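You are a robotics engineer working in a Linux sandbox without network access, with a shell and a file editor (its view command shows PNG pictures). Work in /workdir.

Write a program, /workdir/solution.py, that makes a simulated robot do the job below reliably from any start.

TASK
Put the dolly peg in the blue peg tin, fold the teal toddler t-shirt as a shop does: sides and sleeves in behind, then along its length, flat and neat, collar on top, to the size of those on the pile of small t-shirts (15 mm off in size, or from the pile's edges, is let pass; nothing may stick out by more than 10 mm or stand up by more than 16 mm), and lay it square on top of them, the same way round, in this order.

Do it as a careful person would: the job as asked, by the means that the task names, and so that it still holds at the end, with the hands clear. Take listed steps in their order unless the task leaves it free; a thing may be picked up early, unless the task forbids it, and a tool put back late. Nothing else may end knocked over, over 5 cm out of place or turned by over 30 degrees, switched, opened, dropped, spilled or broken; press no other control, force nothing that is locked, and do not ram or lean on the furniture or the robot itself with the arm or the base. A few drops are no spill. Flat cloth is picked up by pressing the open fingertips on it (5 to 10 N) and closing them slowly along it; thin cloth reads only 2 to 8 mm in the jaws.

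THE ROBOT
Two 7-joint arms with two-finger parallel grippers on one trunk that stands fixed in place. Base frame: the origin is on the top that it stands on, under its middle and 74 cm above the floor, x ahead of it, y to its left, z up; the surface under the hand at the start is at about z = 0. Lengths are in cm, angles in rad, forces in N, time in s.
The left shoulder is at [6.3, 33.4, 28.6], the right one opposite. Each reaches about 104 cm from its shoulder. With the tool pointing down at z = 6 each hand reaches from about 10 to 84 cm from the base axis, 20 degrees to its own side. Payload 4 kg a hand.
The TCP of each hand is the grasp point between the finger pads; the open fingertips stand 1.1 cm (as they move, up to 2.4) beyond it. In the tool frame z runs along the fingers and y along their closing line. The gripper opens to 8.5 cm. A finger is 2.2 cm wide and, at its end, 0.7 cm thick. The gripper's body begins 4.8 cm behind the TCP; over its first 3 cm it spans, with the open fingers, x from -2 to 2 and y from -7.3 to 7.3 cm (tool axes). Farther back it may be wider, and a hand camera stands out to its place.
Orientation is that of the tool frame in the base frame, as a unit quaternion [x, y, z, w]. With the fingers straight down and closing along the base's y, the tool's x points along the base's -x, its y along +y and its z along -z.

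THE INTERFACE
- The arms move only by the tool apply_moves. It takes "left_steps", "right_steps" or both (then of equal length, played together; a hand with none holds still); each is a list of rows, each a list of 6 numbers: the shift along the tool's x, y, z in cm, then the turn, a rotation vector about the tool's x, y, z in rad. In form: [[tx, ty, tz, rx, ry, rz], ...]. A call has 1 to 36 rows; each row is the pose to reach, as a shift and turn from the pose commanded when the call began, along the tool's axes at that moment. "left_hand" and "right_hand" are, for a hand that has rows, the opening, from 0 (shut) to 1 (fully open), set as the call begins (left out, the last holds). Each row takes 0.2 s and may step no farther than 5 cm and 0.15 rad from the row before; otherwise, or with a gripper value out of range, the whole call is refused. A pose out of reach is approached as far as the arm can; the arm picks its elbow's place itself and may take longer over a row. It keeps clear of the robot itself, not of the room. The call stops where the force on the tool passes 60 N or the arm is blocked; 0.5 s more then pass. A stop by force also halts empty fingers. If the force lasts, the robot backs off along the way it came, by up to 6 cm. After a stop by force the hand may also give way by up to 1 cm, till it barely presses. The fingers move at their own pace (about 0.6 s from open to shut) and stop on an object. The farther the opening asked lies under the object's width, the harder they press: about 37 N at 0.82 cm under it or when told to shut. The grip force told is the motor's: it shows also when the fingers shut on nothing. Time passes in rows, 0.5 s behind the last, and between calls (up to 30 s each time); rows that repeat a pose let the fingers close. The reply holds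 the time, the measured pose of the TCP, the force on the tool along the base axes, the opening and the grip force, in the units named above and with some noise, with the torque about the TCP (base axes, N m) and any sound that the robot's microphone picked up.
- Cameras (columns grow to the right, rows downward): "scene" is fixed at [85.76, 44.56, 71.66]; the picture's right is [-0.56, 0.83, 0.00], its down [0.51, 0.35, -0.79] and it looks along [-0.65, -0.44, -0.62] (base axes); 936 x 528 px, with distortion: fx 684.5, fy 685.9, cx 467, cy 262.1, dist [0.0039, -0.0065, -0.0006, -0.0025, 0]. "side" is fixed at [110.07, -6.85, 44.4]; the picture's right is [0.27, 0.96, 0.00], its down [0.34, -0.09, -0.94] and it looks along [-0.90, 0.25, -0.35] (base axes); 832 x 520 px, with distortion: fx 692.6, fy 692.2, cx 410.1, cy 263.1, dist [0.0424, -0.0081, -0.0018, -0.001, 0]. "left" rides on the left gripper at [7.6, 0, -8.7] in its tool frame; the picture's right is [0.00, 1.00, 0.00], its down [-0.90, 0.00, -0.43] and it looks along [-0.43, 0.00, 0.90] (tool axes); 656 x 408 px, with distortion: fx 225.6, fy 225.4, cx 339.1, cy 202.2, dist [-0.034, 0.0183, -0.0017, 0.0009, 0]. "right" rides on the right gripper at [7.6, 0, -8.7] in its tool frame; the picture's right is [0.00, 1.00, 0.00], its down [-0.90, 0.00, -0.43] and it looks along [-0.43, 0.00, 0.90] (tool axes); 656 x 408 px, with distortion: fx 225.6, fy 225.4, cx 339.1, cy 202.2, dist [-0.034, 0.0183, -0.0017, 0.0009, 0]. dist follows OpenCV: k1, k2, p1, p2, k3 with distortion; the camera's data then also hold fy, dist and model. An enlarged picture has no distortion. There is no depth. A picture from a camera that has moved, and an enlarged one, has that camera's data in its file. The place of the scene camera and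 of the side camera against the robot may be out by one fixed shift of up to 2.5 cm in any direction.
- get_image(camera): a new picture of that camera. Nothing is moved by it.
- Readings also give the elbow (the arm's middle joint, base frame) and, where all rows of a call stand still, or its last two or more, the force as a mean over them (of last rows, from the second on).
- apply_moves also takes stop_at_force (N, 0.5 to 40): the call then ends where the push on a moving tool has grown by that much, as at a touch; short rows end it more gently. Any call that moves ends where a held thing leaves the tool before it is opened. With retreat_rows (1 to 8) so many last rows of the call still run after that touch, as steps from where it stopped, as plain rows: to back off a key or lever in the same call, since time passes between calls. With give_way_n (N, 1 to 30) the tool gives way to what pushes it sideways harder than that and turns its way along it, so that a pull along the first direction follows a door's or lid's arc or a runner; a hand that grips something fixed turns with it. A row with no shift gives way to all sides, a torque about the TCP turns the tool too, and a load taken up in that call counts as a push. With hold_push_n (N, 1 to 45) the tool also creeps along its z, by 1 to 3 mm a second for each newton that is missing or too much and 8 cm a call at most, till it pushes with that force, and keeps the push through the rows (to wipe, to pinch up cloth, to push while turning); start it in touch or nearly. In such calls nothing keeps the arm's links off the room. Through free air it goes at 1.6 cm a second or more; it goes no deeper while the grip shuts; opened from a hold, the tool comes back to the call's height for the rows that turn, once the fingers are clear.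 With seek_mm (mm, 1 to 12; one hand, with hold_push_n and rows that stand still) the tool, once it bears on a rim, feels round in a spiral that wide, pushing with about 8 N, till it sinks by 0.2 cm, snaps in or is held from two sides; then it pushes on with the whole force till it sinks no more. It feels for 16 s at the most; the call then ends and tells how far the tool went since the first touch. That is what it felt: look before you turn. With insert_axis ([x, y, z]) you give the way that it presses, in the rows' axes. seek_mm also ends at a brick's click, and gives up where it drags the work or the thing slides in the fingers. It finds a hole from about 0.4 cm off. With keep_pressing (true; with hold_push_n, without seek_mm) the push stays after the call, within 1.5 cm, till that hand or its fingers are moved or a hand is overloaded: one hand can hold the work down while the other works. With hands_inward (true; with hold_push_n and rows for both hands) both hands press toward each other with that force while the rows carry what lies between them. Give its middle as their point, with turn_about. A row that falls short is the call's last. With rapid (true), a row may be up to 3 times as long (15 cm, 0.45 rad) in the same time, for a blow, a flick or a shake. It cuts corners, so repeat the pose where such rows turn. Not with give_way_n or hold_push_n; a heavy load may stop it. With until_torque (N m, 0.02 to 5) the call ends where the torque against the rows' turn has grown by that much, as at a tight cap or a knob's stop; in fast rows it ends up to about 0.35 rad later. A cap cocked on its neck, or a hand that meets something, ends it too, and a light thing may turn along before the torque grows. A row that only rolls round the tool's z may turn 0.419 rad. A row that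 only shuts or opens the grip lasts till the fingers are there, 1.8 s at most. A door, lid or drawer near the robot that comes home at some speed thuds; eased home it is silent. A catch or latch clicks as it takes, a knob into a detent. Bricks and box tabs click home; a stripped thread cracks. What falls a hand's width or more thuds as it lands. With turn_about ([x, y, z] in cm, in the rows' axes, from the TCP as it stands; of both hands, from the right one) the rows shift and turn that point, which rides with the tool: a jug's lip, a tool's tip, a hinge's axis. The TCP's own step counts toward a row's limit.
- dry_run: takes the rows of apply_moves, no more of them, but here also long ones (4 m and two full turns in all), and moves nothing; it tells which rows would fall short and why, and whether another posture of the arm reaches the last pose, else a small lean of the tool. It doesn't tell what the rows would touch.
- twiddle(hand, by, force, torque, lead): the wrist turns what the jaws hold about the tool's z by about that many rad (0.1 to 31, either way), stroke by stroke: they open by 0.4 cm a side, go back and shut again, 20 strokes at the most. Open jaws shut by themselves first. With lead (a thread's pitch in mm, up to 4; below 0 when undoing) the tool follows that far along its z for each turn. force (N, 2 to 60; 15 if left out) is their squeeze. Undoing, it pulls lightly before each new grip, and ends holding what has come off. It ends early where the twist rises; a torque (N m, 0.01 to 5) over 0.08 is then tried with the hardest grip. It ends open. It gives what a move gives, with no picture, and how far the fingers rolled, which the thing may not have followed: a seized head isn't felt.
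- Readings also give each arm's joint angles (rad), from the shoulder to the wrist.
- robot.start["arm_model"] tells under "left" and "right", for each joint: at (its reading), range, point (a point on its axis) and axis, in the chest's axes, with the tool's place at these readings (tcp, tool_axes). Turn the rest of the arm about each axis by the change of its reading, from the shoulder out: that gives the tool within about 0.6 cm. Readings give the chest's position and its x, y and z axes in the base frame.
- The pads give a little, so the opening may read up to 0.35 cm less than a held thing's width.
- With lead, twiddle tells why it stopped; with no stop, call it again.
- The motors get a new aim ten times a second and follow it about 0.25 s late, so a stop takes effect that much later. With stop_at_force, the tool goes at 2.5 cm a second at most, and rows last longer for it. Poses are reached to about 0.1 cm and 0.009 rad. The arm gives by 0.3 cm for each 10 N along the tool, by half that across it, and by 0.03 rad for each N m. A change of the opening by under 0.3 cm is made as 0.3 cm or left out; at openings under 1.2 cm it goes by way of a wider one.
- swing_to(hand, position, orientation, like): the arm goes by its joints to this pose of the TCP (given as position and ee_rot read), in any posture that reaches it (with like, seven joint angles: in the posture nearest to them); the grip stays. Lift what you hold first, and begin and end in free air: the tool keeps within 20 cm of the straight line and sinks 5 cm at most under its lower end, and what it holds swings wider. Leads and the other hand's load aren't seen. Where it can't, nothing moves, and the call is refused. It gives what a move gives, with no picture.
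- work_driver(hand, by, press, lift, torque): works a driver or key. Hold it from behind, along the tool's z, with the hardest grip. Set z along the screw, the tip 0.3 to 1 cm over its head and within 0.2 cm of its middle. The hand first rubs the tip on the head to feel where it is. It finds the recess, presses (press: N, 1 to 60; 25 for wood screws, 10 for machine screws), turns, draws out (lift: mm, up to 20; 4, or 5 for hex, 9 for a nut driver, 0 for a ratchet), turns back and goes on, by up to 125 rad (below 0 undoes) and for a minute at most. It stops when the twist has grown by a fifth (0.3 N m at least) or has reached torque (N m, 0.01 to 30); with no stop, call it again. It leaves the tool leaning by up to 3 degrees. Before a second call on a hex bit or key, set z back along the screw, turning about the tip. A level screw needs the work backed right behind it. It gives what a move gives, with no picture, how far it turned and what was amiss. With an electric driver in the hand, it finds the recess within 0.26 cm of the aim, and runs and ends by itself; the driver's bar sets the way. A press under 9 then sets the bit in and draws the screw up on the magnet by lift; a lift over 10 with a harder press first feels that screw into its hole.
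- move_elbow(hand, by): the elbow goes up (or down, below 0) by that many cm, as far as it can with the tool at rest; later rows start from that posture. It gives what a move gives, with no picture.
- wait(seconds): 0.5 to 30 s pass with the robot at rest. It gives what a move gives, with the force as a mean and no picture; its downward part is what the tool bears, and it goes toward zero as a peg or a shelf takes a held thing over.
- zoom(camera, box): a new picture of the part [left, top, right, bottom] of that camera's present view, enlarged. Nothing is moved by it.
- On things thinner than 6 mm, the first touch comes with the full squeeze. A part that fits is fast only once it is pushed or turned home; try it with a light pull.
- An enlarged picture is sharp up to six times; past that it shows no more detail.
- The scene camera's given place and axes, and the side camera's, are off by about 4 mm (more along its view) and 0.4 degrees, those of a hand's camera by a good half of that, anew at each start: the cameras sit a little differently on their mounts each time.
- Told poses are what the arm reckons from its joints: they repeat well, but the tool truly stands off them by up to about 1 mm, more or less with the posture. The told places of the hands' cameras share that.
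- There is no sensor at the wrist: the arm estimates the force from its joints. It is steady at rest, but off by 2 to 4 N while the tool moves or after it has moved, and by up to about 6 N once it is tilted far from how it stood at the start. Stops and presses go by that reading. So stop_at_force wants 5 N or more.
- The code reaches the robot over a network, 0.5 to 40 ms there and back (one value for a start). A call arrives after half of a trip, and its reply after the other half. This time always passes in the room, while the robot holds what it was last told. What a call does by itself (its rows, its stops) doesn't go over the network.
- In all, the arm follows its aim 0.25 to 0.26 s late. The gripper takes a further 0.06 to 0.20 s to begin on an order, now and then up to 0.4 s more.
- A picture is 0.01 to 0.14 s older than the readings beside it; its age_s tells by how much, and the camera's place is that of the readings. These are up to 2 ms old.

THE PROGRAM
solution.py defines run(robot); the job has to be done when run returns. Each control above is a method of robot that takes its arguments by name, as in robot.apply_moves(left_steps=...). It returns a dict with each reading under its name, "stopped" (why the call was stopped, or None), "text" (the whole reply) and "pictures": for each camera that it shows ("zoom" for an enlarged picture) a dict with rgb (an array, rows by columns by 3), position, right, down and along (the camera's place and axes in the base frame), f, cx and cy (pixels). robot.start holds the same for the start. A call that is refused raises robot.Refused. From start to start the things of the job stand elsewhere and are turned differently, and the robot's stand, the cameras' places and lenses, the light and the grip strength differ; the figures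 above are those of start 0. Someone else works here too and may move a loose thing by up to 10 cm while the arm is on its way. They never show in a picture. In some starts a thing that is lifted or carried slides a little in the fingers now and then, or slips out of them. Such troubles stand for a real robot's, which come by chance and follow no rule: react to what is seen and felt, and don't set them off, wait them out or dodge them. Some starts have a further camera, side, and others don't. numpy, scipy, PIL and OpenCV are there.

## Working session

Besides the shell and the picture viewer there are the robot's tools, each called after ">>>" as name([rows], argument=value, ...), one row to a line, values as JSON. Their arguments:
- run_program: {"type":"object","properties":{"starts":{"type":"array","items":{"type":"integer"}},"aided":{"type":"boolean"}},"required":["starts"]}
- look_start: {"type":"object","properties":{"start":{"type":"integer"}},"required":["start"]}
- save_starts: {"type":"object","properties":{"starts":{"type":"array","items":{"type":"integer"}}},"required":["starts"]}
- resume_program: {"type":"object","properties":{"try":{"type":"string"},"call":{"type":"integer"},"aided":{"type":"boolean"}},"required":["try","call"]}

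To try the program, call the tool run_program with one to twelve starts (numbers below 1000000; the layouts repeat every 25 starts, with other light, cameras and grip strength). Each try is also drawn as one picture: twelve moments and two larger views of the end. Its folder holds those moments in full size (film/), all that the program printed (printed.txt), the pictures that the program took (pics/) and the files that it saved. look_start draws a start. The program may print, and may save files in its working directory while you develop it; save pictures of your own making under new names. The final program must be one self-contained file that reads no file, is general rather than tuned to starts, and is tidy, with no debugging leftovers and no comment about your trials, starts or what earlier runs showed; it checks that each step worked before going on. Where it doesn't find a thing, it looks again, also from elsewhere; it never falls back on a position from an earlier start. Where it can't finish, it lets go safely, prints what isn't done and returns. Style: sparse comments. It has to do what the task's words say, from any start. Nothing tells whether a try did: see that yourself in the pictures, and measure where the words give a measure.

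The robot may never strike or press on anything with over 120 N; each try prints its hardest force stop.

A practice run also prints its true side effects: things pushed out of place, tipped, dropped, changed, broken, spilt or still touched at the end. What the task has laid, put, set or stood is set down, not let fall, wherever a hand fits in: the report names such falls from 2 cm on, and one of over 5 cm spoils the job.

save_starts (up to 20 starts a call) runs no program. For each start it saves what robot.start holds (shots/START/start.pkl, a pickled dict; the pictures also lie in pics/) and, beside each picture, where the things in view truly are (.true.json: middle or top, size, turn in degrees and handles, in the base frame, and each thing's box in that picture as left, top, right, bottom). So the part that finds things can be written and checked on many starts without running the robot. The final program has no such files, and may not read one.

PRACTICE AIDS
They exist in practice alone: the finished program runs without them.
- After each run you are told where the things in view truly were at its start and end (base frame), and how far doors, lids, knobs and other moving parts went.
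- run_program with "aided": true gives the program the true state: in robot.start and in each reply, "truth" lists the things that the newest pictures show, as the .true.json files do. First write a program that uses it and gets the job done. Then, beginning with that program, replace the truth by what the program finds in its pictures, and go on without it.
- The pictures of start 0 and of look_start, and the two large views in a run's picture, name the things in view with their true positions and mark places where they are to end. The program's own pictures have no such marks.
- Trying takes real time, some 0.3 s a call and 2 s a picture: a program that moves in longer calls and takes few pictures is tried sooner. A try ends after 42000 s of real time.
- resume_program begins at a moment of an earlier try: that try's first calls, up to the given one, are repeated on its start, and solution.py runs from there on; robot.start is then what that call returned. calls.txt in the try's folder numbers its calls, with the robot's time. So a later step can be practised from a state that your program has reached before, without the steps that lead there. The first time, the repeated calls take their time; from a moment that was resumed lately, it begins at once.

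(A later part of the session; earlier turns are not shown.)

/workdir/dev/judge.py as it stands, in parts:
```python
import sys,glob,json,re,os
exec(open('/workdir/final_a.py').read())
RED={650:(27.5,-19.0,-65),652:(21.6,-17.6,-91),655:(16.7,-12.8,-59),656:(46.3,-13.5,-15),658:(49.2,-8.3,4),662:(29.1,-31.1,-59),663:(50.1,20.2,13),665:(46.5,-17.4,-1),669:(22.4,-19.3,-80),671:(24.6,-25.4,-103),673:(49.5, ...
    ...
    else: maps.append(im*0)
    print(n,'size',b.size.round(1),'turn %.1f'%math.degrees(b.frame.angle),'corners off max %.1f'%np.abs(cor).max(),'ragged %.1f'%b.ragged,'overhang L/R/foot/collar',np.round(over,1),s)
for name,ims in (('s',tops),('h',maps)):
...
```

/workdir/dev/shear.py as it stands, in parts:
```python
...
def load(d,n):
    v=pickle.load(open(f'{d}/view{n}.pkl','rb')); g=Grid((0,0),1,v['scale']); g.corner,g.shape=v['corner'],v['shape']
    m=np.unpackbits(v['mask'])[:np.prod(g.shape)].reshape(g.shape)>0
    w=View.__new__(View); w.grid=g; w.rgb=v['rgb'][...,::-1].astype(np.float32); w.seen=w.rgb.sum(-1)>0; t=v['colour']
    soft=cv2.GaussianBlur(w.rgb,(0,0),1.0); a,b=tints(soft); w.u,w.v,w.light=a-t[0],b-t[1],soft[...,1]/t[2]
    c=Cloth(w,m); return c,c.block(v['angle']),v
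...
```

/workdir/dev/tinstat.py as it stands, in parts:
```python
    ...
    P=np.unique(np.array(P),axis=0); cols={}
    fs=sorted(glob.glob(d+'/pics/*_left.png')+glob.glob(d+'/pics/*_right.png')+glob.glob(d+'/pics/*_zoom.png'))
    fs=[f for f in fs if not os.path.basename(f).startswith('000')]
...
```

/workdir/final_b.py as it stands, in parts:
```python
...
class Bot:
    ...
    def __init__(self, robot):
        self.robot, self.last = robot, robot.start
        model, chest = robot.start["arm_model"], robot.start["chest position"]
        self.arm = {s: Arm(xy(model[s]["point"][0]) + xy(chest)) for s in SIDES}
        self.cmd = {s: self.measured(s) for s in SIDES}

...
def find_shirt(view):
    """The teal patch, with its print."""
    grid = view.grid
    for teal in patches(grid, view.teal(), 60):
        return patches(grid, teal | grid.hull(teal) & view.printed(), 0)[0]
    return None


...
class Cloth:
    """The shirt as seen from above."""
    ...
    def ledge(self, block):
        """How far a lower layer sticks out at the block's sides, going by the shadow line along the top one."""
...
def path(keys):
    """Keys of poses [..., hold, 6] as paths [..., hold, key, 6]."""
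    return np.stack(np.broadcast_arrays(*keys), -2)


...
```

```bash
cd /workdir; cat > dev/red.json <<'E'
{"676":[48.3,-9.8,-21],"678":[30.3,-14.7,-68],"679":[42.5,-12.1,12],"682":[20.6,-16.9,-54],"684":[18.7,-15.8,-79],"685":[21.5,-18.0,-29],"686":[22.6,-43.9,-22],"689":[29.3,-15.7,-50],"691":[25.8,-12.7,-30],"692":[19.4,-14.5,-59],"693":[25.2,-23.6,-109],"695":[41.7,-13.4,2]}
E
cmp solution.py final_b.py && echo same; for d in runs/046*; do echo $d $(ls $d/pics | wc -l); done; python3 dev/judge.py 046
```

```text
same
runs/046_start676 194
runs/046_start678 182
runs/046_start679 286
runs/046_start682 178
runs/046_start684 134
runs/046_start685 282
runs/046_start686 666
runs/046_start689 192
runs/046_start691 1918
runs/046_start692 382
runs/046_start693 264
runs/046_start695 178
676 size [16.9 19.1] turn -2.2 corners off max 1.2 ragged 0.3 overhang L/R/foot/collar [-0.7  0.2  0.2 -0.6] top 6.4 median 5.7 stands up 0.7
678 size [18.  19.7] turn 1.6 corners off max 0.9 ragged 0.3 overhang L/R/foot/collar [ 1.  -0.4 -0.2  0. ] top 6.8 median 6.0 stands up 0.8
679 size [17.7 20.6] turn -0.8 corners off max 0.7 ragged 0.7 overhang L/R/foot/collar [0.5 0.1 0.5 0.3] top 6.7 median 5.9 stands up 0.8
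682 size [17.7 20.1] turn 2.4 corners off max 1.1 ragged 0.2 overhang L/R/foot/collar [-0.5  0.6  0.6  0. ] top 6.8 median 5.9 stands up 0.9
684 size [17.7 20.2] turn -1.1 corners off max 0.6 ragged 0.2 overhang L/R/foot/collar [ 0.2 -0.3  0.5 -0.2] top 6.7 median 6.1 stands up 0.6
685 size [17.8 19.8] turn -0.6 corners off max 0.7 ragged 0.6 overhang L/R/foot/collar [-0.2  1.1  0.1  0.1] top 7.0 median 6.2 stands up 0.8
686 size [17.4 20. ] turn -0.8 corners off max 0.8 ragged 1.1 overhang L/R/foot/collar [ 1.  -0.1  0.3  0.2] top 7.3 median 6.3 stands up 1.0
689 size [17.1 19.3] turn -1.9 corners off max 1.3 ragged 0.5 overhang L/R/foot/collar [-0.7  0.7 -0.4  0.1] top 6.8 median 6.3 stands up 0.5Traceback (most recent call last):
  File "/workdir/dev/judge.py", line 21, in <module>
    m=find_shirt(v); c=Cloth(v,m); b=c.block(0.0); e=Frame(np.zeros(2),0.).local(c.edge); half=np.array([18,19.9])/2
                       ~~~~~^^^^^
  File "<string>", line 628, in __init__
  File "<string>", line 319, in area
AttributeError: 'NoneType' object has no attribute 'sum'
```

```bash
cd /workdir; python3 - <<'E'
s=open('dev/judge.py').read()
s=s.replace("m=find_shirt(v); c=Cloth(v,m)","m=find_shirt(v)\n    if m is None: print(n,'no shirt in last zoom'); continue\n    c=Cloth(v,m)").replace('final_a.py','final_b.py').replace("'ragged %.1f'%b.ragged,","'ragged %.1f widest %.1f ledge %.1f'%(b.ragged,b.widest,c.ledge(b)),")
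open('dev/judge.py','w').write(s)
E
python3 dev/judge.py 046
```

```text
676 size [16.9 19.1] turn -2.2 corners off max 1.2 ragged 0.3 widest 17.4 ledge -0.2 overhang L/R/foot/collar [-0.7  0.2  0.2 -0.6] top 6.4 median 5.7 stands up 0.7
678 size [18.  19.7] turn 1.6 corners off max 0.9 ragged 0.3 widest 18.6 ledge -0.2 overhang L/R/foot/collar [ 1.  -0.4 -0.2  0. ] top 6.8 median 6.0 stands up 0.8
679 size [17.7 20.6] turn -0.8 corners off max 0.7 ragged 0.7 widest 18.6 ledge -0.2 overhang L/R/foot/collar [0.5 0.1 0.5 0.3] top 6.7 median 5.9 stands up 0.8
682 size [17.7 20.1] turn 2.4 corners off max 1.1 ragged 0.2 widest 18.0 ledge -0.2 overhang L/R/foot/collar [-0.5  0.6  0.6  0. ] top 6.8 median 5.9 stands up 0.9
684 size [17.7 20.2] turn -1.1 corners off max 0.6 ragged 0.2 widest 18.0 ledge -0.2 overhang L/R/foot/collar [ 0.2 -0.3  0.5 -0.2] top 6.7 median 6.1 stands up 0.6
685 size [17.8 19.8] turn -0.6 corners off max 0.7 ragged 0.6 widest 18.9 ledge -0.2 overhang L/R/foot/collar [-0.2  1.1  0.1  0.1] top 7.0 median 6.2 stands up 0.8
686 size [17.4 20. ] turn -0.8 corners off max 0.8 ragged 1.1 widest 18.9 ledge -0.2 overhang L/R/foot/collar [ 1.  -0.1  0.3  0.2] top 7.3 median 6.3 stands up 1.0
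689 size [17.1 19.3] turn -1.9 corners off max 1.3 ragged 0.5 widest 17.9 ledge 0.6 overhang L/R/foot/collar [-0.7  0.7 -0.4  0.1] top 6.8 median 6.3 stands up 0.5
691 no shirt in last zoom
692 size [17.8 20.4] turn 0.0 corners off max 0.3 ragged 0.6 widest 18.8 ledge -0.2 overhang L/R/foot/collar [0.4 0.4 0.6 0.2] top 6.8 median 6.0 stands up 0.8
693 size [17.9 20.1] turn -0.6 corners off max 0.4 ragged 0.8 widest 18.9 ledge 0.7 overhang L/R/foot/collar [0.4 0.5 0.  0.2] top 6.8 median 6.0 stands up 0.8
695 size [17.5 20.5] turn -2.7 corners off max 0.9 ragged 0.3 widest 18.1 ledge -0.2 overhang L/R/foot/collar [ 0.   0.   0.4 -0.1] top 6.7 median 6.1 stands up 0.6
```

View /workdir/runs/046_start691/film.png

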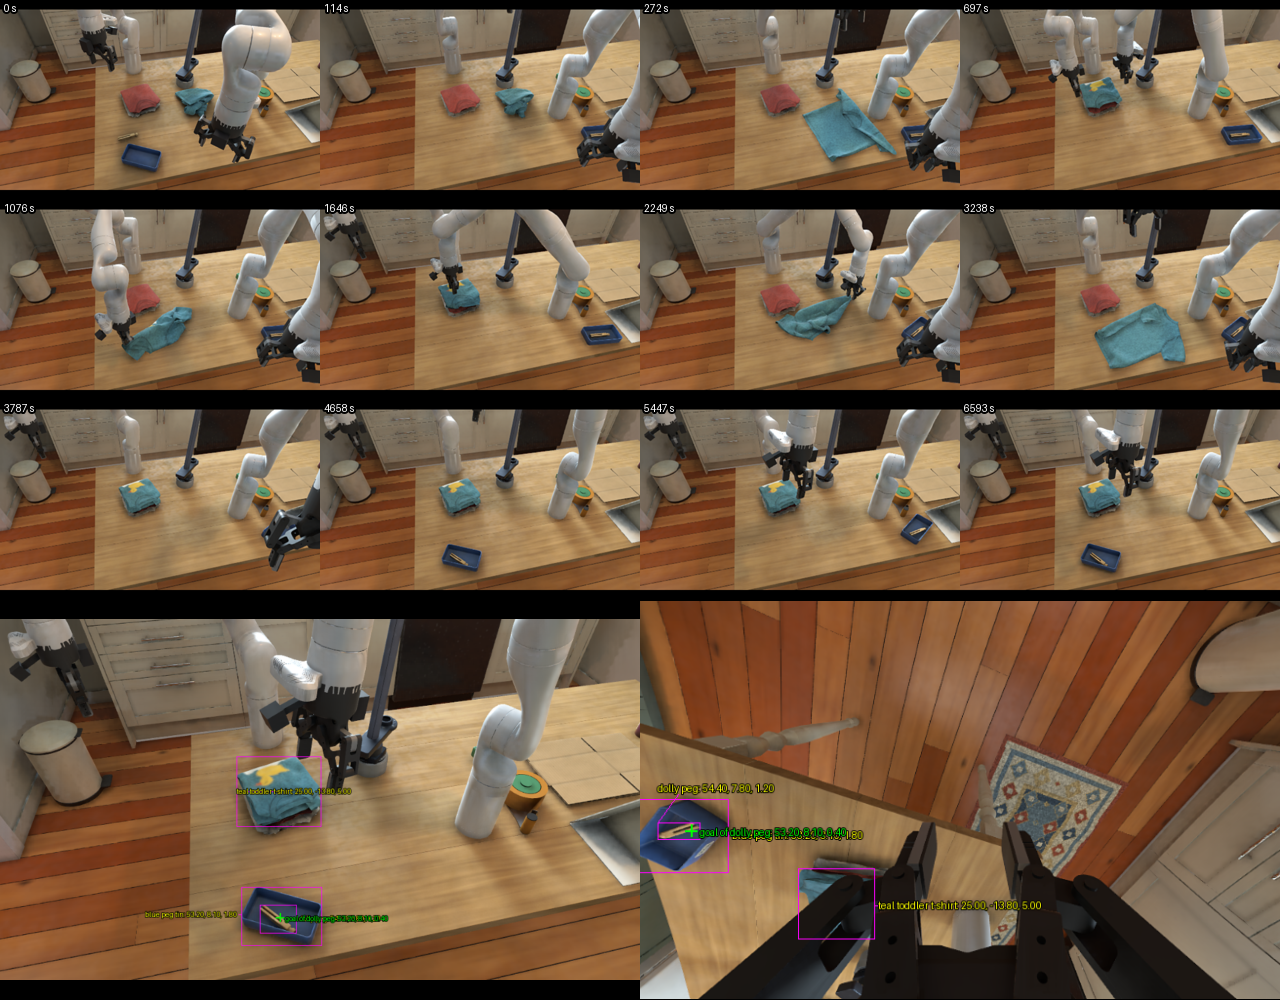

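View /workdir/v/s.jpg

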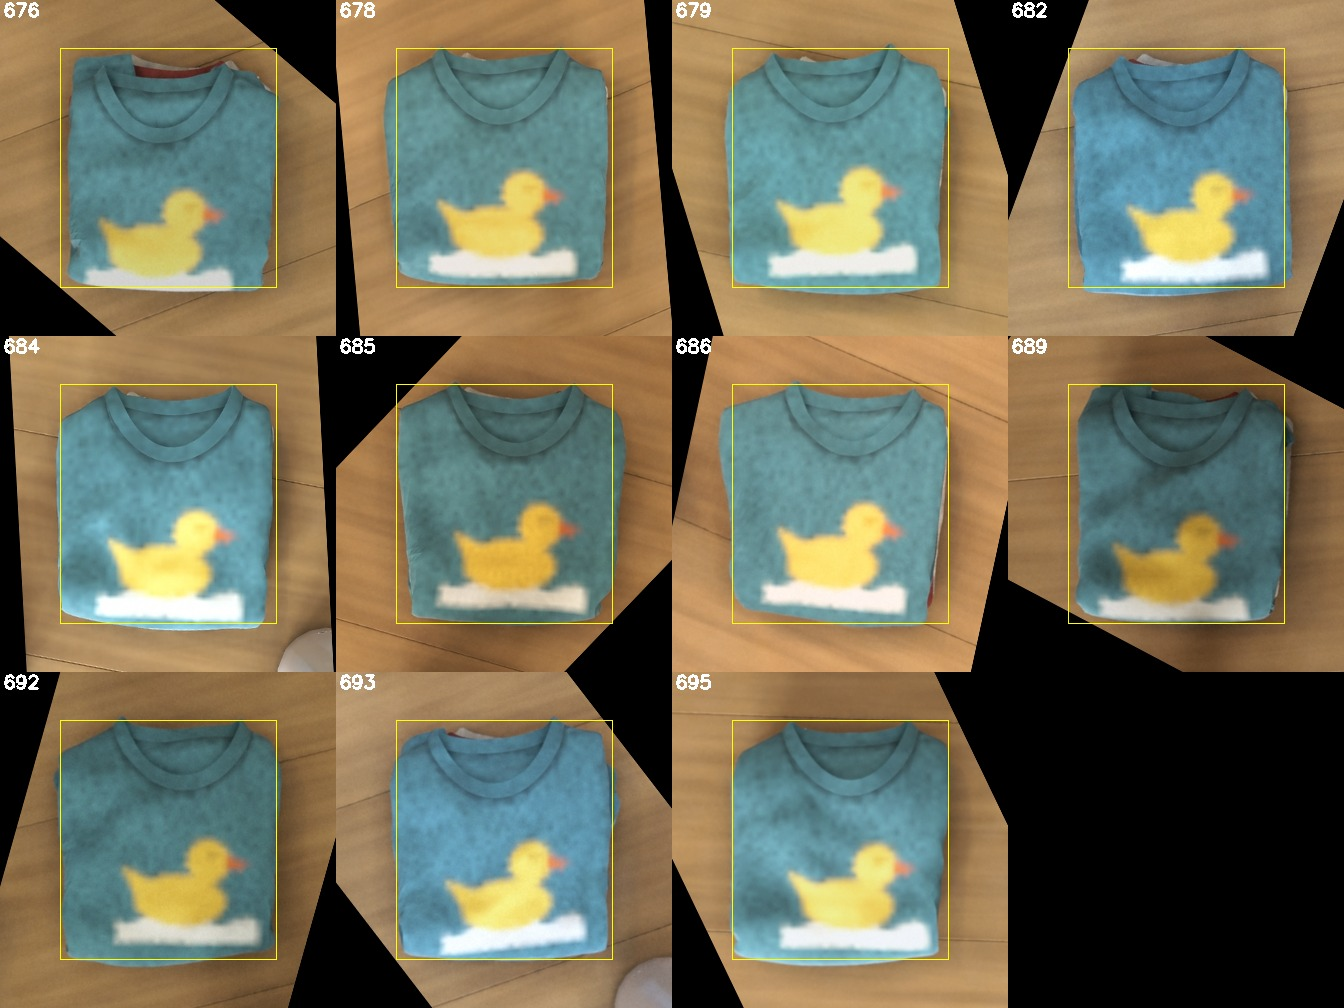

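```bash
cd /workdir; tail -110 runs/046_start691/calls.txt | cut -c1-150; ls runs/046_start691/pics | sort -n | tail -40 | grep png
```

```text
3459 6405.5 s dry_run
3460 6411.0 s apply_moves
3461 6411.1 s get_image
3462 6411.2 s dry_run
3463 6416.7 s apply_moves
3464 6416.7 s get_image
3465 6416.9 s dry_run
3466 6422.5 s apply_moves
3467 6422.5 s get_image
3468 6422.6 s zoom
3469 6422.7 s dry_run
3470 6426.8 s apply_moves
3471 6426.8 s get_image
3472 6426.8 s zoom
3473 6427.0 s dry_run
3474 6432.9 s apply_moves
3475 6432.9 s get_image
3476 6432.9 s zoom
3477 6433.1 s dry_run
3478 6439.6 s apply_moves
3479 6439.6 s get_image
3480 6441.4 s dry_run
3481 6447.0 s apply_moves
3482 6447.0 s dry_run
3483 6447.9 s apply_moves
3484 6449.6 s apply_moves
3485 6450.7 s apply_moves
3486 6456.4 s apply_moves
3487 6457.6 s apply_moves
3488 6459.1 s apply_moves
3489 6460.2 s apply_moves
3490 6460.3 s dry_run
3491 6467.1 s apply_moves
3492 6467.1 s get_image
3493 6467.2 s dry_run
3494 6473.4 s apply_moves
3495 6473.4 s get_image
3496 6473.4 s zoom
3497 6473.6 s dry_run
3498 6477.4 s apply_moves
3499 6477.4 s get_image
3500 6477.6 s dry_run
3501 6483.1 s apply_moves
3502 6483.1 s get_image
3503 6483.2 s dry_run
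3504 6488.9 s apply_moves
3505 6488.9 s get_image
3506 6489.0 s dry_run
3507 6494.7 s apply_moves
3508 6494.7 s get_image
3509 6494.8 s dry_run
3510 6500.3 s apply_moves
3511 6500.4 s get_image
3512 6500.4 s zoom
3513 6500.6 s dry_run
3514 6504.5 s apply_moves
3515 6504.5 s get_image
3516 6504.5 s zoom
3517 6504.6 s dry_run
3518 6508.4 s apply_moves
3519 6508.4 s get_image
3520 6510.5 s dry_run
3521 6514.3 s apply_moves
3522 6514.3 s dry_run
3523 6515.2 s apply_moves
3524 6516.9 s apply_moves
3525 6518.2 s apply_moves
3526 6523.9 s apply_moves
3527 6525.4 s apply_moves
3528 6526.5 s apply_moves
3529 6527.6 s apply_moves
3530 6527.7 s dry_run
3531 6533.1 s apply_moves
3532 6533.1 s get_image
3533 6533.2 s dry_run
3534 6539.3 s apply_moves
3535 6539.3 s get_image
3536 6539.3 s zoom
3537 6541.8 s swing_to
3538 6543.2 s swing_to
3539 6543.9 s swing_to
3540 6544.6 s swing_to
3541 6545.3 s swing_to
3542 6546.1 s swing_to
3543 6546.8 s swing_to
3544 6547.5 s swing_to
3545 6547.6 s dry_run
3546 6552.3 s apply_moves
3547 6552.3 s get_image
3548 6552.4 s zoom
3549 6552.5 s dry_run
3550 6558.8 s apply_moves
3551 6558.8 s get_image
3552 6560.7 s dry_run
3553 6567.0 s apply_moves
3554 6567.1 s dry_run
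3555 6568.0 s apply_moves
3556 6569.7 s apply_moves
3557 6570.8 s apply_moves
3558 6576.5 s apply_moves
3559 6577.7 s apply_moves
3560 6578.6 s apply_moves
3561 6579.9 s apply_moves
3562 6580.0 s dry_run
3563 6586.1 s apply_moves
3564 6586.1 s get_image
3565 6586.2 s dry_run
3566 6592.5 s apply_moves
3567 6592.5 s get_image
3568 6592.6 s zoom
3581_left.png
3582_zoom.png
3585_left.png
3588_left.png
3591_left.png
3594_left.png
3597_left.png
3598_zoom.png
3601_left.png
3602_zoom.png
3605_left.png
3618_left.png
3621_left.png
3622_zoom.png
3633_left.png
3634_zoom.png
3637_left.png
3650_left.png
3653_left.png
3654_zoom.png
```

```bash
cd /workdir; cat src/f_peg.py; cat src/b_see.py
```

```text
class PegWork:
    """Puts the peg in the tin."""

    SURE, HOVER, GRASP_Z = 0.24, 13.0, 0.3

    def __init__(self, worker):
        self.worker, self.bot, self.room = worker, worker.bot, worker.room

    def run(self, shots):
        for _ in range(5):
            self.worker.locate("tin", find_tin)
            peg = self.seek(shots)
            if peg and self.move(peg) and self.in_tin():
                return
            shots = self.worker.survey()
            if self.in_tin():
                return
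        raise Trouble("the peg could not be put in the tin")

    def seek(self, shots):
        """Tries the likeliest places in the wide views from close by."""
        grid = Grid((40, 0), np.array([36, 58]), 4)
        places = grid.all_places()
        within = TABLE.sample(np.minimum(self.room.inside, self.room.to_low), places, -9) > 0.5
        views = [self.worker.view(shot, grid, 1.0) for shot in shots]
        for _ in range(4):
            guess = max((find_peg(view, within) for view in views), key=lambda found: found[1])[0].centre
            peg, contrast = find_peg(self.worker.closeup(self.worker.look(guess, 45), guess, 15, 1.0), True)
            if contrast > self.SURE:
                return peg
            within &= norm(places - guess) > 8
        return None

    def routes(self, peg):
        """From a place along the peg to the tin, with the peg along the tin's length."""
        tin, paths, costs = self.room.tin.frame, [], []
        for offset, half in itertools.product((0.5, -1.5, 2.5), (0, math.pi)):
            start, yaw = peg.place([0, offset]), peg.angle + wrap(tin.angle + half - peg.angle)
            end = tin.centre + along(yaw) * offset
            keys = [pose(start, z, peg.angle) for z in (self.HOVER, self.GRASP_Z, self.HOVER)]
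            keys += [pose((start + end) / 2, 18, (peg.angle + yaw) / 2), pose(end, 18, yaw), pose(end, 5, yaw)]
            paths.append(keys)
            costs.append(0.3 * abs(offset) + 0.3 * abs(yaw - peg.angle) + max(0, 4.5 - TABLE.sample(self.room.to_low, [start], 99)[0]))
        routes = self.worker.planner.routes(list(np.swapaxes(paths, 0, 1)[:, :, None]), costs)
        return sorted(routes, key=lambda route: route.cost + 3 * (SIDES[route.hands[0]] not in self.worker.eyes))

    def sight(self, side, centre, z):
        return self.worker.view(Shot(side, self.bot.picture(side)), Grid(centre, 18, 8), z)

    def move(self, peg):
        for _ in range(4):
            route = self.worker.approach(self.routes(peg), 3.4)
            if not route:
                return False
            (side, poses), = by_side(route.poses, route.hands).items()
            if side not in self.worker.eyes:
                break
            before, (peg, contrast) = peg, find_peg(self.sight(side, peg.centre, 1.0), True)
            if contrast < self.SURE:
                return False
            poses[:3, :2] += peg.centre - before.centre
            if norm(peg.centre - before.centre) < 1.2 and abs(wrap(peg.angle - before.angle)) < 0.2:
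                break
        if self.bot.go({side: [raised(poses[1], 5)]}):
            self.bot.go({side: [raised(poses[1], norm(poses[1, 4:]))]}, step=1.5)
            self.bot.grip({side: 0.9})
        carried = self.held(side) and self.bot.go({side: poses[2:5]}) and self.held(side)
        if carried:
            self.set_down(side, poses[5])
        else:
            self.worker.lower([side])
        self.worker.let_go([side], 2.6)
        return carried

    def held(self, side):
        return 1.0 < self.bot.width(side) < 2

    def set_down(self, side, target):
        """Follows the tin if it has been moved, and lowers the peg till it touches the floor."""
        for _ in range(3):
            old = self.room.tin.frame
            self.room.follow(self.sight(side, old.centre, 3.3), 1.5)
            new = self.room.tin.frame
            if new is old:
                break
            target = pose(target[:2] + new.centre - old.centre, 5, target[3] + wrap(2 * (new.angle - old.angle)) / 2, target[4:])
            self.bot.go({side: [raised(target, 13)]})
        if self.bot.go({side: [target, raised(target, -2.5)]}, step=2.5):
            self.bot.go({side: [raised(target, -4.8)]}, step=0.5, stop_at_force=6)

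    def in_tin(self):
        tin, view = self.worker.locate("tin", find_tin)
        inner = view.grid.filled(tin.frame.place(rectangle(tin.size - 1.5)))
        return view.grid.area(view.grid.opened(inner & (view.v < 0.25) & (view.light > 0.4), 0.15)) > 4


class TinWork:
    """Sets the tin aside if it stands where the shirt is to be spread, and puts it back."""

    GRIP_Z, CLEARANCE, ELBOW_ROOM = 1.9, 0.7, 33.0

    def __init__(self, peg):
        self.peg, self.worker, self.bot, self.room = peg, peg.worker, peg.bot, peg.room
        self.home, self.size = self.room.tin
        self.outline, self.aside = dense(rectangle(self.size), 2.5), False

    def set_aside(self):
        def crowding(frames):
            near = self.ELBOW_ROOM - norm(frames.place(self.outline) - middle)
            return np.mean(np.maximum(0, near) ** 2 + 0.4 * np.maximum(0, near + 14), -1)

        room, places = self.room, TABLE.all_places()
        roomy = np.min([room.inside + 2, room.to_posts - 2, room.to_pile + 2, room.to_others], 0) - 0.3 * norm(places - Planner.HOME)
        middle = places.reshape(-1, 2)[roomy.argmax()]
        log('        tin crowding', fm(middle), fm(crowding(room.tin.frame))) if not self.aside else 0  # DEV
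        if self.aside or crowding(room.tin.frame) < 60:
            return False
        self.aside = True
        self.bring(self.worker.planner.chance.uniform((0, -65, -1.2), (72, 65, 1.2), (40000, 3)), crowding, 1.8)
        return True

    def put_back(self):
        def miss(frames):
            return 10 * np.mean(norm(frames.place(self.outline) - self.home.place(self.outline)) ** 2, -1)

        for spread in (1, 8, 1, 16, 1, 24, 1) * self.aside:
            spots = self.worker.planner.chance.normal((*self.home.centre, 0), (spread, spread, 0.1 * spread ** 0.5), (200, 3))
            self.aside = bool(miss(self.bring(spots, miss, -1.0)) > 100)
            if not self.aside:
                break
        if self.aside:
            raise Trouble("the tin could not be put back")

    def bring(self, spots, judge, margin):
        """Takes the tin to the best of the spots (x, y, turn from home) while that is worth it; gives where it then is."""
        for tries_left in range(4, -1, -1):
            if not self.peg.in_tin():
                self.peg.run(self.worker.survey())
            centre, angle = self.room.tin.frame
            start = Frame(centre, self.home.angle + wrap(2 * (angle - self.home.angle)) / 2)
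            routes = self.routes(start, spots, judge, margin) if tries_left and judge(start) > 15 else []
            log('        tin', fm(judge(start)), len(routes), routes and (routes[0].hands, fm(routes[0].cost), fm(routes[0].poses[-1, routes[0].hands[0]], 2), fm(routes[0].poses[2:, routes[0].hands[0], 2].max())))  # DEV
            if not routes or judge(start) < routes[0].cost + 10:
                return start
            self.move(routes)

    def surroundings(self):
        """The room without the tin, and with the shirt as one of its low things."""
        room, shirt = copy.copy(self.room), find_shirt(self.worker.view(self.worker.look(STATIONS[2]), TABLE, 3.0))
        room.to_low = room.to_pile
        if shirt is not None:
            room.to_low = np.minimum(room.to_pile, -TABLE.depth(shirt))
            room.LOW = 9.5 if (room.to_pile[shirt] < -4).any() else 6.3
        return room

    def routes(self, start, spots, judge, margin):
        """Straight to a spot, held by the middle of a wall, and barely lifted unless something lies in the way."""
        def least(field):
            return TABLE.sample(field, frames.place(self.outline), -9).min(-1)

        room, t = self.surroundings(), np.linspace(0, 1, 9)[:, None, None]
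        frames = Frame(spots[:, None, :2], self.home.angle + spots[:, 2:])
        free = least(np.min([room.inside, room.to_posts - 1, room.to_low - 1, room.to_others - 2], 0)) > margin
        goals = Frame(frames.centre[free], frames.angle[free])
        frames = Frame(start.centre + (goals.centre - start.centre) * t[..., None], start.angle + (goals.angle - start.angle) * t)
        lifts = self.CLEARANCE + room.LOW * ndimage.maximum_filter1d(least(room.to_low) < 0.7, 3, 0)
        unsafe = (least(np.minimum(room.to_posts, room.to_others)) < margin + 1.3) | (least(room.inside) < -3)
        costs = judge(goals) + 0.1 * norm(goals.centre - start.centre)[:, 0] + 10 * lifts.max(0) + 1000 * unsafe.any(0)
        best = np.argsort(costs + self.worker.planner.chance.uniform(0, 30, len(costs)))[:200]
        frames, lifts, costs = Frame(frames.centre[:, best], frames.angle[:, best]), lifts[:, best], costs[best]
        walls, leans = np.array(list(itertools.product(range(4), (0, 0.3, -0.3, 0.55, -0.55)))).T
        yaws = frames.angle + walls * math.pi / 2
        points = frames.place(along(walls * math.pi / 2) * (self.size / 2 - 0.3))
        held = pose(points, self.GRIP_Z + LEAN_RISE * np.abs(leans), yaws, along(yaws) * leans[:, None])[..., None, :]
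        keys = [raised(held[0], 10), held[0], *(held + pose((0, 0), lifts[..., None, None], 0)), raised(held[-1], self.CLEARANCE)]
        routes = Planner(self.bot.arm, room).rigid_routes(keys, costs[:, None] + 10 * leans ** 2 + walls % 2) if len(best) else []
        return [route for route in routes if route.cost < 1000]

    def move(self, routes):
        route = self.worker.approach(routes[:200], 4.0)
        if route:
            (side, poses), = by_side(route.poses, route.hands).items()
            if self.bot.go({side: [raised(poses[1], 3)]}) and self.bot.go({side: [poses[1]]}, step=0.8, stop_at_force=12):
                self.bot.grip({side: 0})
                show(self.bot, 'tin gripped')  # DEV
                if self.bot.width(side) < 2 and self.bot.go({side: poses[2:]}, step=3):
                    self.bot.go({side: [raised(poses[-1], -self.CLEARANCE - 0.2)]}, step=0.4, stop_at_force=8)
                show(self.bot, f"tin down {tru(self.bot).get('blue peg tin')}")  # DEV
            self.worker.let_go([side], 2.4)


class Grid:
    """A patch of the level plane as seen from above: rows run along -x, columns along -y."""

    def __init__(self, centre, half, scale):
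        self.scale = scale
        self.corner = xy(centre) + half
        self.shape = tuple(np.broadcast_to(np.round(2 * np.asarray(half) * scale).astype(int), 2))

    def places(self, cells):
        return self.corner - (np.asarray(cells) + 0.5) / self.scale

    def cells(self, places):
        return (self.corner - np.asarray(places)) * self.scale - 0.5

    def all_places(self):
        return self.places(np.moveaxis(np.indices(self.shape), 0, -1))

    def sample(self, field, places, outside):
        cells = np.moveaxis(self.cells(places), -1, 0)
        return ndimage.map_coordinates(field, cells, order=1, cval=outside, output=float)

    def disc(self, radius):
        n = 2 * max(1, round(radius * self.scale)) + 1
        return cv2.getStructuringElement(cv2.MORPH_ELLIPSE, (n, n))

    def opened(self, mask, radius):
        return cv2.morphologyEx(mask.astype(np.uint8), cv2.MORPH_OPEN, self.disc(radius)) > 0

    def closed(self, mask, radius):
        return cv2.morphologyEx(mask.astype(np.uint8), cv2.MORPH_CLOSE, self.disc(radius)) > 0

    def grown(self, mask, radius):
        return cv2.dilate(mask.astype(np.uint8), self.disc(radius)) > 0

    def depth(self, mask):
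        """Distance to the mask's edge, above zero inside it."""
        inside, outside = (cv2.distanceTransform(m.astype(np.uint8), cv2.DIST_L2, 0) for m in (mask, ~mask))
        return np.clip(np.where(mask, inside - 0.5, 0.5 - outside) / self.scale, -200, 200)

    def blobs(self, mask, least):
        labels, n = ndimage.label(mask)
        sizes = np.bincount(labels.ravel(), minlength=n + 1)[1:] / self.scale ** 2
        return [ndimage.binary_fill_holes(labels == i + 1) for i in np.argsort(-sizes) if sizes[i] >= least]

    def area(self, mask):
        return mask.sum() / self.scale ** 2

    def outline(self, mask):
        found = cv2.findContours(mask.astype(np.uint8), cv2.RETR_EXTERNAL, cv2.CHAIN_APPROX_NONE)[0]
        return self.places(max(found, key=len)[:, 0, ::-1])

    def middle(self, mask):
        return self.places(ndimage.center_of_mass(mask))

    def box(self, mask):
        """The least rectangle round the mask: its frame, headed along its length, and its width and length."""
        centre, size, angle = cv2.minAreaRect(self.outline(mask).astype(np.float32))
        angle = math.radians(angle + (90 if size[1] > size[0] else 0))
        return Frame(np.array(centre), angle), np.sort(size) + 1 / self.scale

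    def hull(self, mask):
        return self.filled(cv2.convexHull(self.outline(mask).astype(np.float32))[:, 0])

    def filled(self, polygon):
        mask = np.zeros(self.shape, np.uint8)
        return cv2.fillPoly(mask, [np.round(self.cells(polygon)[:, ::-1] * 16).astype(np.int32)], 1, shift=4) > 0


def tints(rgb):
    """Green against red, and blue against green."""
    f = np.log(rgb.astype(np.float32) + 2)
    return f[..., 1] - f[..., 0], f[..., 2] - f[..., 1]


class View:
    """A picture laid onto a grid at height z; its tints are told against the table's."""

    def __init__(self, picture, grid, z, table):
        self.grid = grid
        self.table_is = table  # DEV
        places = grid.all_places()
        uv = np.nan_to_num(project(picture, np.dstack([places, np.full(grid.shape, z)])), nan=-9).astype(np.float32)
        h, w = picture["rgb"].shape[:2]
        self.seen = (uv[..., 0] > 1) & (uv[..., 0] < w - 2) & (uv[..., 1] > 1) & (uv[..., 1] < h - 2)
        self.rgb = cv2.remap(np.asarray(picture["rgb"], np.float32), uv[..., 0], uv[..., 1], cv2.INTER_LINEAR)
        soft = cv2.GaussianBlur(self.rgb, (0, 0), 1.0)
        u, v = tints(soft)
        self.u, self.v, self.light = u - table[0], v - table[1], soft[..., 1] / table[2]
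        self.clipped = soft[..., 0] > 247

    def table(self):
        return self.seen & (self.u > -0.075) & ((self.u < 0.1) | self.clipped & (self.u < 0.25)) & (np.abs(self.v) < 0.17)

    def coloured(self):
        """Neither the table's colour nor the grey of the robot, nor a blend of the two."""
        return self.seen & (self.light > 0.25) & ((self.u < -0.11) | (np.abs(self.v - 1.55 * self.u) > 0.33))

    def teal(self):
        return self.seen & (self.u > 0.34) & (self.v > 0.45 * self.u) & (self.v < 1.05 * self.u) & (self.light > 0.15)

    def printed(self):
        """White or yellow, as the print on the shirt's front."""
        return self.seen & (self.light > 0.9) & (self.u > -0.05) & (self.u < 0.4) & ((self.u > 0.12) | (self.v < -0.15))

    def blue(self):
        return self.seen & (self.u > 0.08) & (self.v > 1.2 * self.u) & (2 * self.v - self.u > 0.76)

    def red(self):
        return self.seen & (self.u < -0.2) & (self.v > 0.2)


def table_colour(picture):
    """The commonest wood colour of the top ahead of the robot, and how much of it is washed out."""
    rgb = View(picture, Grid((32, 0), np.array([22, 30]), 2), 0, (0, 0, 1)).rgb.reshape(-1, 3)
    u, v = tints(rgb)
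    wood = (rgb[:, 1] > 40) & (u < 0.02) & (u > -0.45) & (v < -0.1)
    if wood.sum() < 200:
        return (-0.25, -0.43, 130.0), 1.0
    return (np.median(u[wood]), np.median(v[wood]), np.median(rgb[wood, 1])), float(np.mean(rgb[:, 1] > 245))


TABLE = Grid((35, 0), np.array([45, 70]), 2)
Thing = namedtuple("Thing", "frame size")


def rectangle(size):
    return np.array([[-1, 1], [1, 1], [1, -1], [-1, -1]]) * np.asarray(size) / 2


def patches(grid, mask, least):
    return grid.blobs(grid.closed(grid.opened(mask, 0.2), 0.4), least)


def find_tin(view, on_top):
    for mask in patches(view.grid, view.blue(), 40):
        frame, size = view.grid.box(mask)
        if 5 < size[0] < 14 and 11 < size[1] < 22 and np.percentile(view.v[mask], 90) > 0.59 and on_top(frame.centre):
            return Thing(frame, size)
    return None


def find_pile(view, on_top):
    """The top shirt of the pile, headed toward its collar, where the shoulders leave the corners bare."""
    for mask in patches(view.grid, view.red(), 150):
        frame, size = view.grid.box(mask)
        if 15 < size[0] and size[1] < 24 and view.grid.area(mask) > 0.8 * size.prod() and on_top(frame.centre):
            bare = norm(view.grid.outline(mask)[:, None] - frame.place(rectangle(size))).min(0)
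            quarter = int(np.argmax(np.minimum(bare, np.roll(bare, -1)) + [0.2, 0, 0.2, 0]))
            return Thing(Frame(frame.centre, frame.angle - quarter * math.pi / 2), size[::-1] if quarter % 2 else size)
    return None


def peg_kernels(scale, angle):
    """A peg's quarters as filters: light wood, a dark slot, and a shadow round it."""
    size = 12 * scale + 1
    across, length = np.moveaxis(Frame(0, angle).local(Grid((0, 0), size / scale / 2, 3 * scale).all_places()), -1, 0)
    beyond = np.maximum(np.abs(across) - 0.7, np.abs(length) - 4.5)
    shade = np.select([beyond > 0, (np.abs(across) < 0.17) & (length < 1)], [-0.5, -1.0], 1.0)
    for a, b in itertools.product((1, -1), repeat=2):
        part = (beyond < 0.7) & (a * across > 0) & (b * length > 0)
        kernel = np.where(part, shade - shade[part].mean(), 0).astype(np.float32)
        yield cv2.resize(kernel * 18 / np.abs(kernel).sum(), (size, size), interpolation=cv2.INTER_AREA)


def find_peg(view, within):
    """The likeliest place of the peg, and its contrast."""
    grid, angles = view.grid, np.arange(48) * math.pi / 24
    light, wood = np.log(view.rgb[..., 1] + 2), view.table().astype(np.float32)
    share, ground = (cv2.GaussianBlur(f, (0, 0), 2 * grid.scale) for f in (wood, wood * light))
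    light = np.clip(light - ground / (share + 1e-3), -0.7, 0.4)
    quarters = np.array([[cv2.filter2D(light, -1, k) for k in peg_kernels(grid.scale, a)] for a in angles])
    hidden = grid.opened(~view.seen | (view.light < 0.3), 0.5)
    scores = (2 * quarters.min(1) + quarters.mean(1)) / 3 * (within & (share > 0.7) & (grid.depth(hidden) < -2.5))
    best = np.unravel_index(scores.argmax(), scores.shape)
    return Frame(grid.places(best[1:]), angles[best[0]]), scores[best]


def find_shirt(view):
    """The teal patch, with its print."""
    grid = view.grid
    for teal in patches(grid, view.teal(), 60):
        return patches(grid, teal | grid.hull(teal) & view.printed(), 0)[0]
    return None


def relief(pictures, grid, levels):
    """The height at which the weave matches best between the pictures, at each place; nan where that is unclear."""
    def weave(picture, z):
        light = np.log(View(picture, grid, z, (0, 0, 1)).rgb[..., 1] + 2)
        fine = cv2.GaussianBlur(light, (0, 0), 0.8) - cv2.GaussianBlur(light, (0, 0), 0.33 * grid.scale)
        return fine / np.sqrt(cv2.GaussianBlur(fine ** 2, (0, 0), 0.3 * grid.scale) + 1e-5)

    match = np.array([np.mean([cv2.GaussianBlur(a * b, (0, 0), 0.5 * grid.scale)
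                               for a, b in itertools.combinations([weave(p, z) for p in pictures], 2)], 0) for z in levels])
    heights = levels[match.argmax(0)]
    smooth = np.abs(heights - ndimage.median_filter(heights, int(1.5 * grid.scale))) < 0.4
    sure = smooth & (match.max(0) > 0.3) & (ndimage.morphological_gradient(heights, 3) < 1)
    labels = ndimage.label(sure)[0]
    return np.where(sure & (np.bincount(labels.ravel())[labels] > 25 * grid.scale ** 2), heights, np.nan)


class Room:
    """What is known of the top: where it ends, what stands on it, and how much room there is at each place."""

    LOW, TALL = 4.3, 16.0

    def __init__(self, posts):
        self.to_posts = np.min([norm(TABLE.all_places() - p) for p in posts], 0) - 5.5
        self.inside = self.to_tin = self.to_pile = self.to_low = self.to_others = np.full(TABLE.shape, 99.0)
        self.tin = self.pile = None
        self.others = np.zeros(TABLE.shape, bool)

    def learn(self, views):
        shirt = np.any([mask for mask in map(find_shirt, views) if mask is not None] + [self.inside > 999], 0)
        taken = np.any([TABLE.opened(v.coloured(), 0.5) for v in views], 0) & ~TABLE.grown(shirt, 1.5)
        bare = TABLE.closed(np.any([v.table() for v in views], 0) & ~taken | shirt, 0.5)
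        parts = TABLE.blobs(TABLE.opened(bare, 1.5), 500)
        if not parts:
            raise Trouble("the table top is not made out")
        top = TABLE.hull(parts[0])
        self.inside, self.others = TABLE.depth(top), top & ~bare & (self.to_posts > 8)
        for view in views:
            self.follow(view)

    def on_top(self, p):
        return TABLE.sample(np.minimum(self.inside + 2, self.to_posts - 2), [p], -99)[0] > 0

    def follow(self, view, least=3.0):
        """Keeps track of the tin and the pile, if they are seen whole and have moved by at least that much."""
        def newer(old, new):
            if not (old and new and least):
                return new or old
            return new if norm(new.frame.centre - old.frame.centre) >= least and norm(np.sort(new.size) - np.sort(old.size)) < 1.8 else old

        self.tin, self.pile = newer(self.tin, find_tin(view, self.on_top)), newer(self.pile, find_pile(view, self.on_top))
        self.to_tin, self.to_pile = (-TABLE.depth(TABLE.filled(thing.frame.place(rectangle(thing.size + 0.6)))) if thing
                                     else np.full(TABLE.shape, 99.0) for thing in (self.tin, self.pile))
        self.to_low = np.minimum(self.to_tin, self.to_pile)
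        self.others &= self.to_low > 4
        self.to_others = -TABLE.depth(TABLE.opened(self.others, 1.0))

    def hazards(self):
        """How bad each place is for cloth to be drawn over, where it catches on things, and to be left lying on."""
        snags = np.clip(2.5 - np.min([self.to_low, self.to_posts + 1, self.to_others - 2], 0), 0, 4.5) ** 2
        beyond, behind = (np.clip(1.5 - distance, 0, 9) ** 2 for distance in (self.inside, TABLE.all_places()[..., 0]))
        return 0.3 * snags, 0.1 * beyond + 0.03 * behind

    def footing(self, points):
        """How bad it is to plan a pinch at these points, given that the cloth may come to lie a little off."""
        clear = np.min([self.inside + 1, self.to_tin, np.maximum(self.to_pile, 1.5 - self.to_pile), self.to_others], 0)
        return TABLE.sample(np.clip(5.5 - clear, 0, 6) ** 2 + 3 * (self.to_pile < 0), points, 40).sum(-1)

    def brink(self, points):
        """How bad it is to hang the cloth over these points, given that it may slip out of the fingers."""
        return 0.15 * (np.maximum(0, 12 - TABLE.sample(self.inside, points, -20)) ** 2).sum(-1)

    def ground(self, places):
        """The height of cloth that is draped over the low things."""
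        return np.clip(self.LOW - 0.4 - 1.2 * TABLE.sample(self.to_low, places, 99), 0, self.LOW - 0.4)

    def stood_on(self, keys):
        """The keys of a move, raised where its pinch is on the pile or its fingers pass over the low things."""
        on_pile = TABLE.sample(self.to_pile, keys[1][..., :2], 99) < 0.5
        rises = [on_pile * (self.LOW - 0.2)] * 2
        rises += [(TABLE.sample(self.to_low, q[..., :2], 99) < 4) * np.maximum(0, self.LOW + 0.9 - q[..., 2]) for q in keys[2:]]
        return [q + pose((0, 0), rise, 0) for q, rise in zip(keys, rises)]

    def headroom(self, points):
        low, others = (TABLE.sample(field, points[..., :2], 99) for field in (self.to_low, self.to_others))
        z = points[..., 2]
        return np.min([z + 0.5, np.maximum(z - self.LOW, low - 1), np.maximum(z - self.TALL, others)], 0)
```

```bash
cd /workdir; cat > dev/zooms.py <<'E'
# zooms.py RUN START from to [every] : montage of the high zooms (shirt looks)
import sys,glob,json,os,cv2,numpy as np
d=f'/workdir/runs/{sys.argv[1]}_start{sys.argv[2]}'; a,b=int(sys.argv[3]),int(sys.argv[4]); K=int(sys.argv[5]) if len(sys.argv)>5 else 8
ims=[]
for f in sorted(glob.glob(d+'/pics/*_zoom.png'),key=lambda f:int(os.path.basename(f).split('_')[0])):
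    n=int(os.path.basename(f).split('_')[0]); j=json.load(open(f[:-4]+'.json'))
    if a<=n<=b and j['position'][2]>52:
        im=cv2.imread(f); s=1400//K; im=cv2.resize(im,(s,s),interpolation=cv2.INTER_AREA); cv2.putText(im,str(n),(3,13),0,.45,(255,255,255),1); ims.append(im)
print(len(ims))
while len(ims)%K: ims.append(ims[0]*0)
cv2.imwrite('/workdir/v/s.jpg',np.vstack([np.hstack(ims[i:i+K]) for i in range(0,len(ims),K)]),[1,88])
E
python3 dev/zooms.py 046 691 0 2000 10
```

```text
96
```

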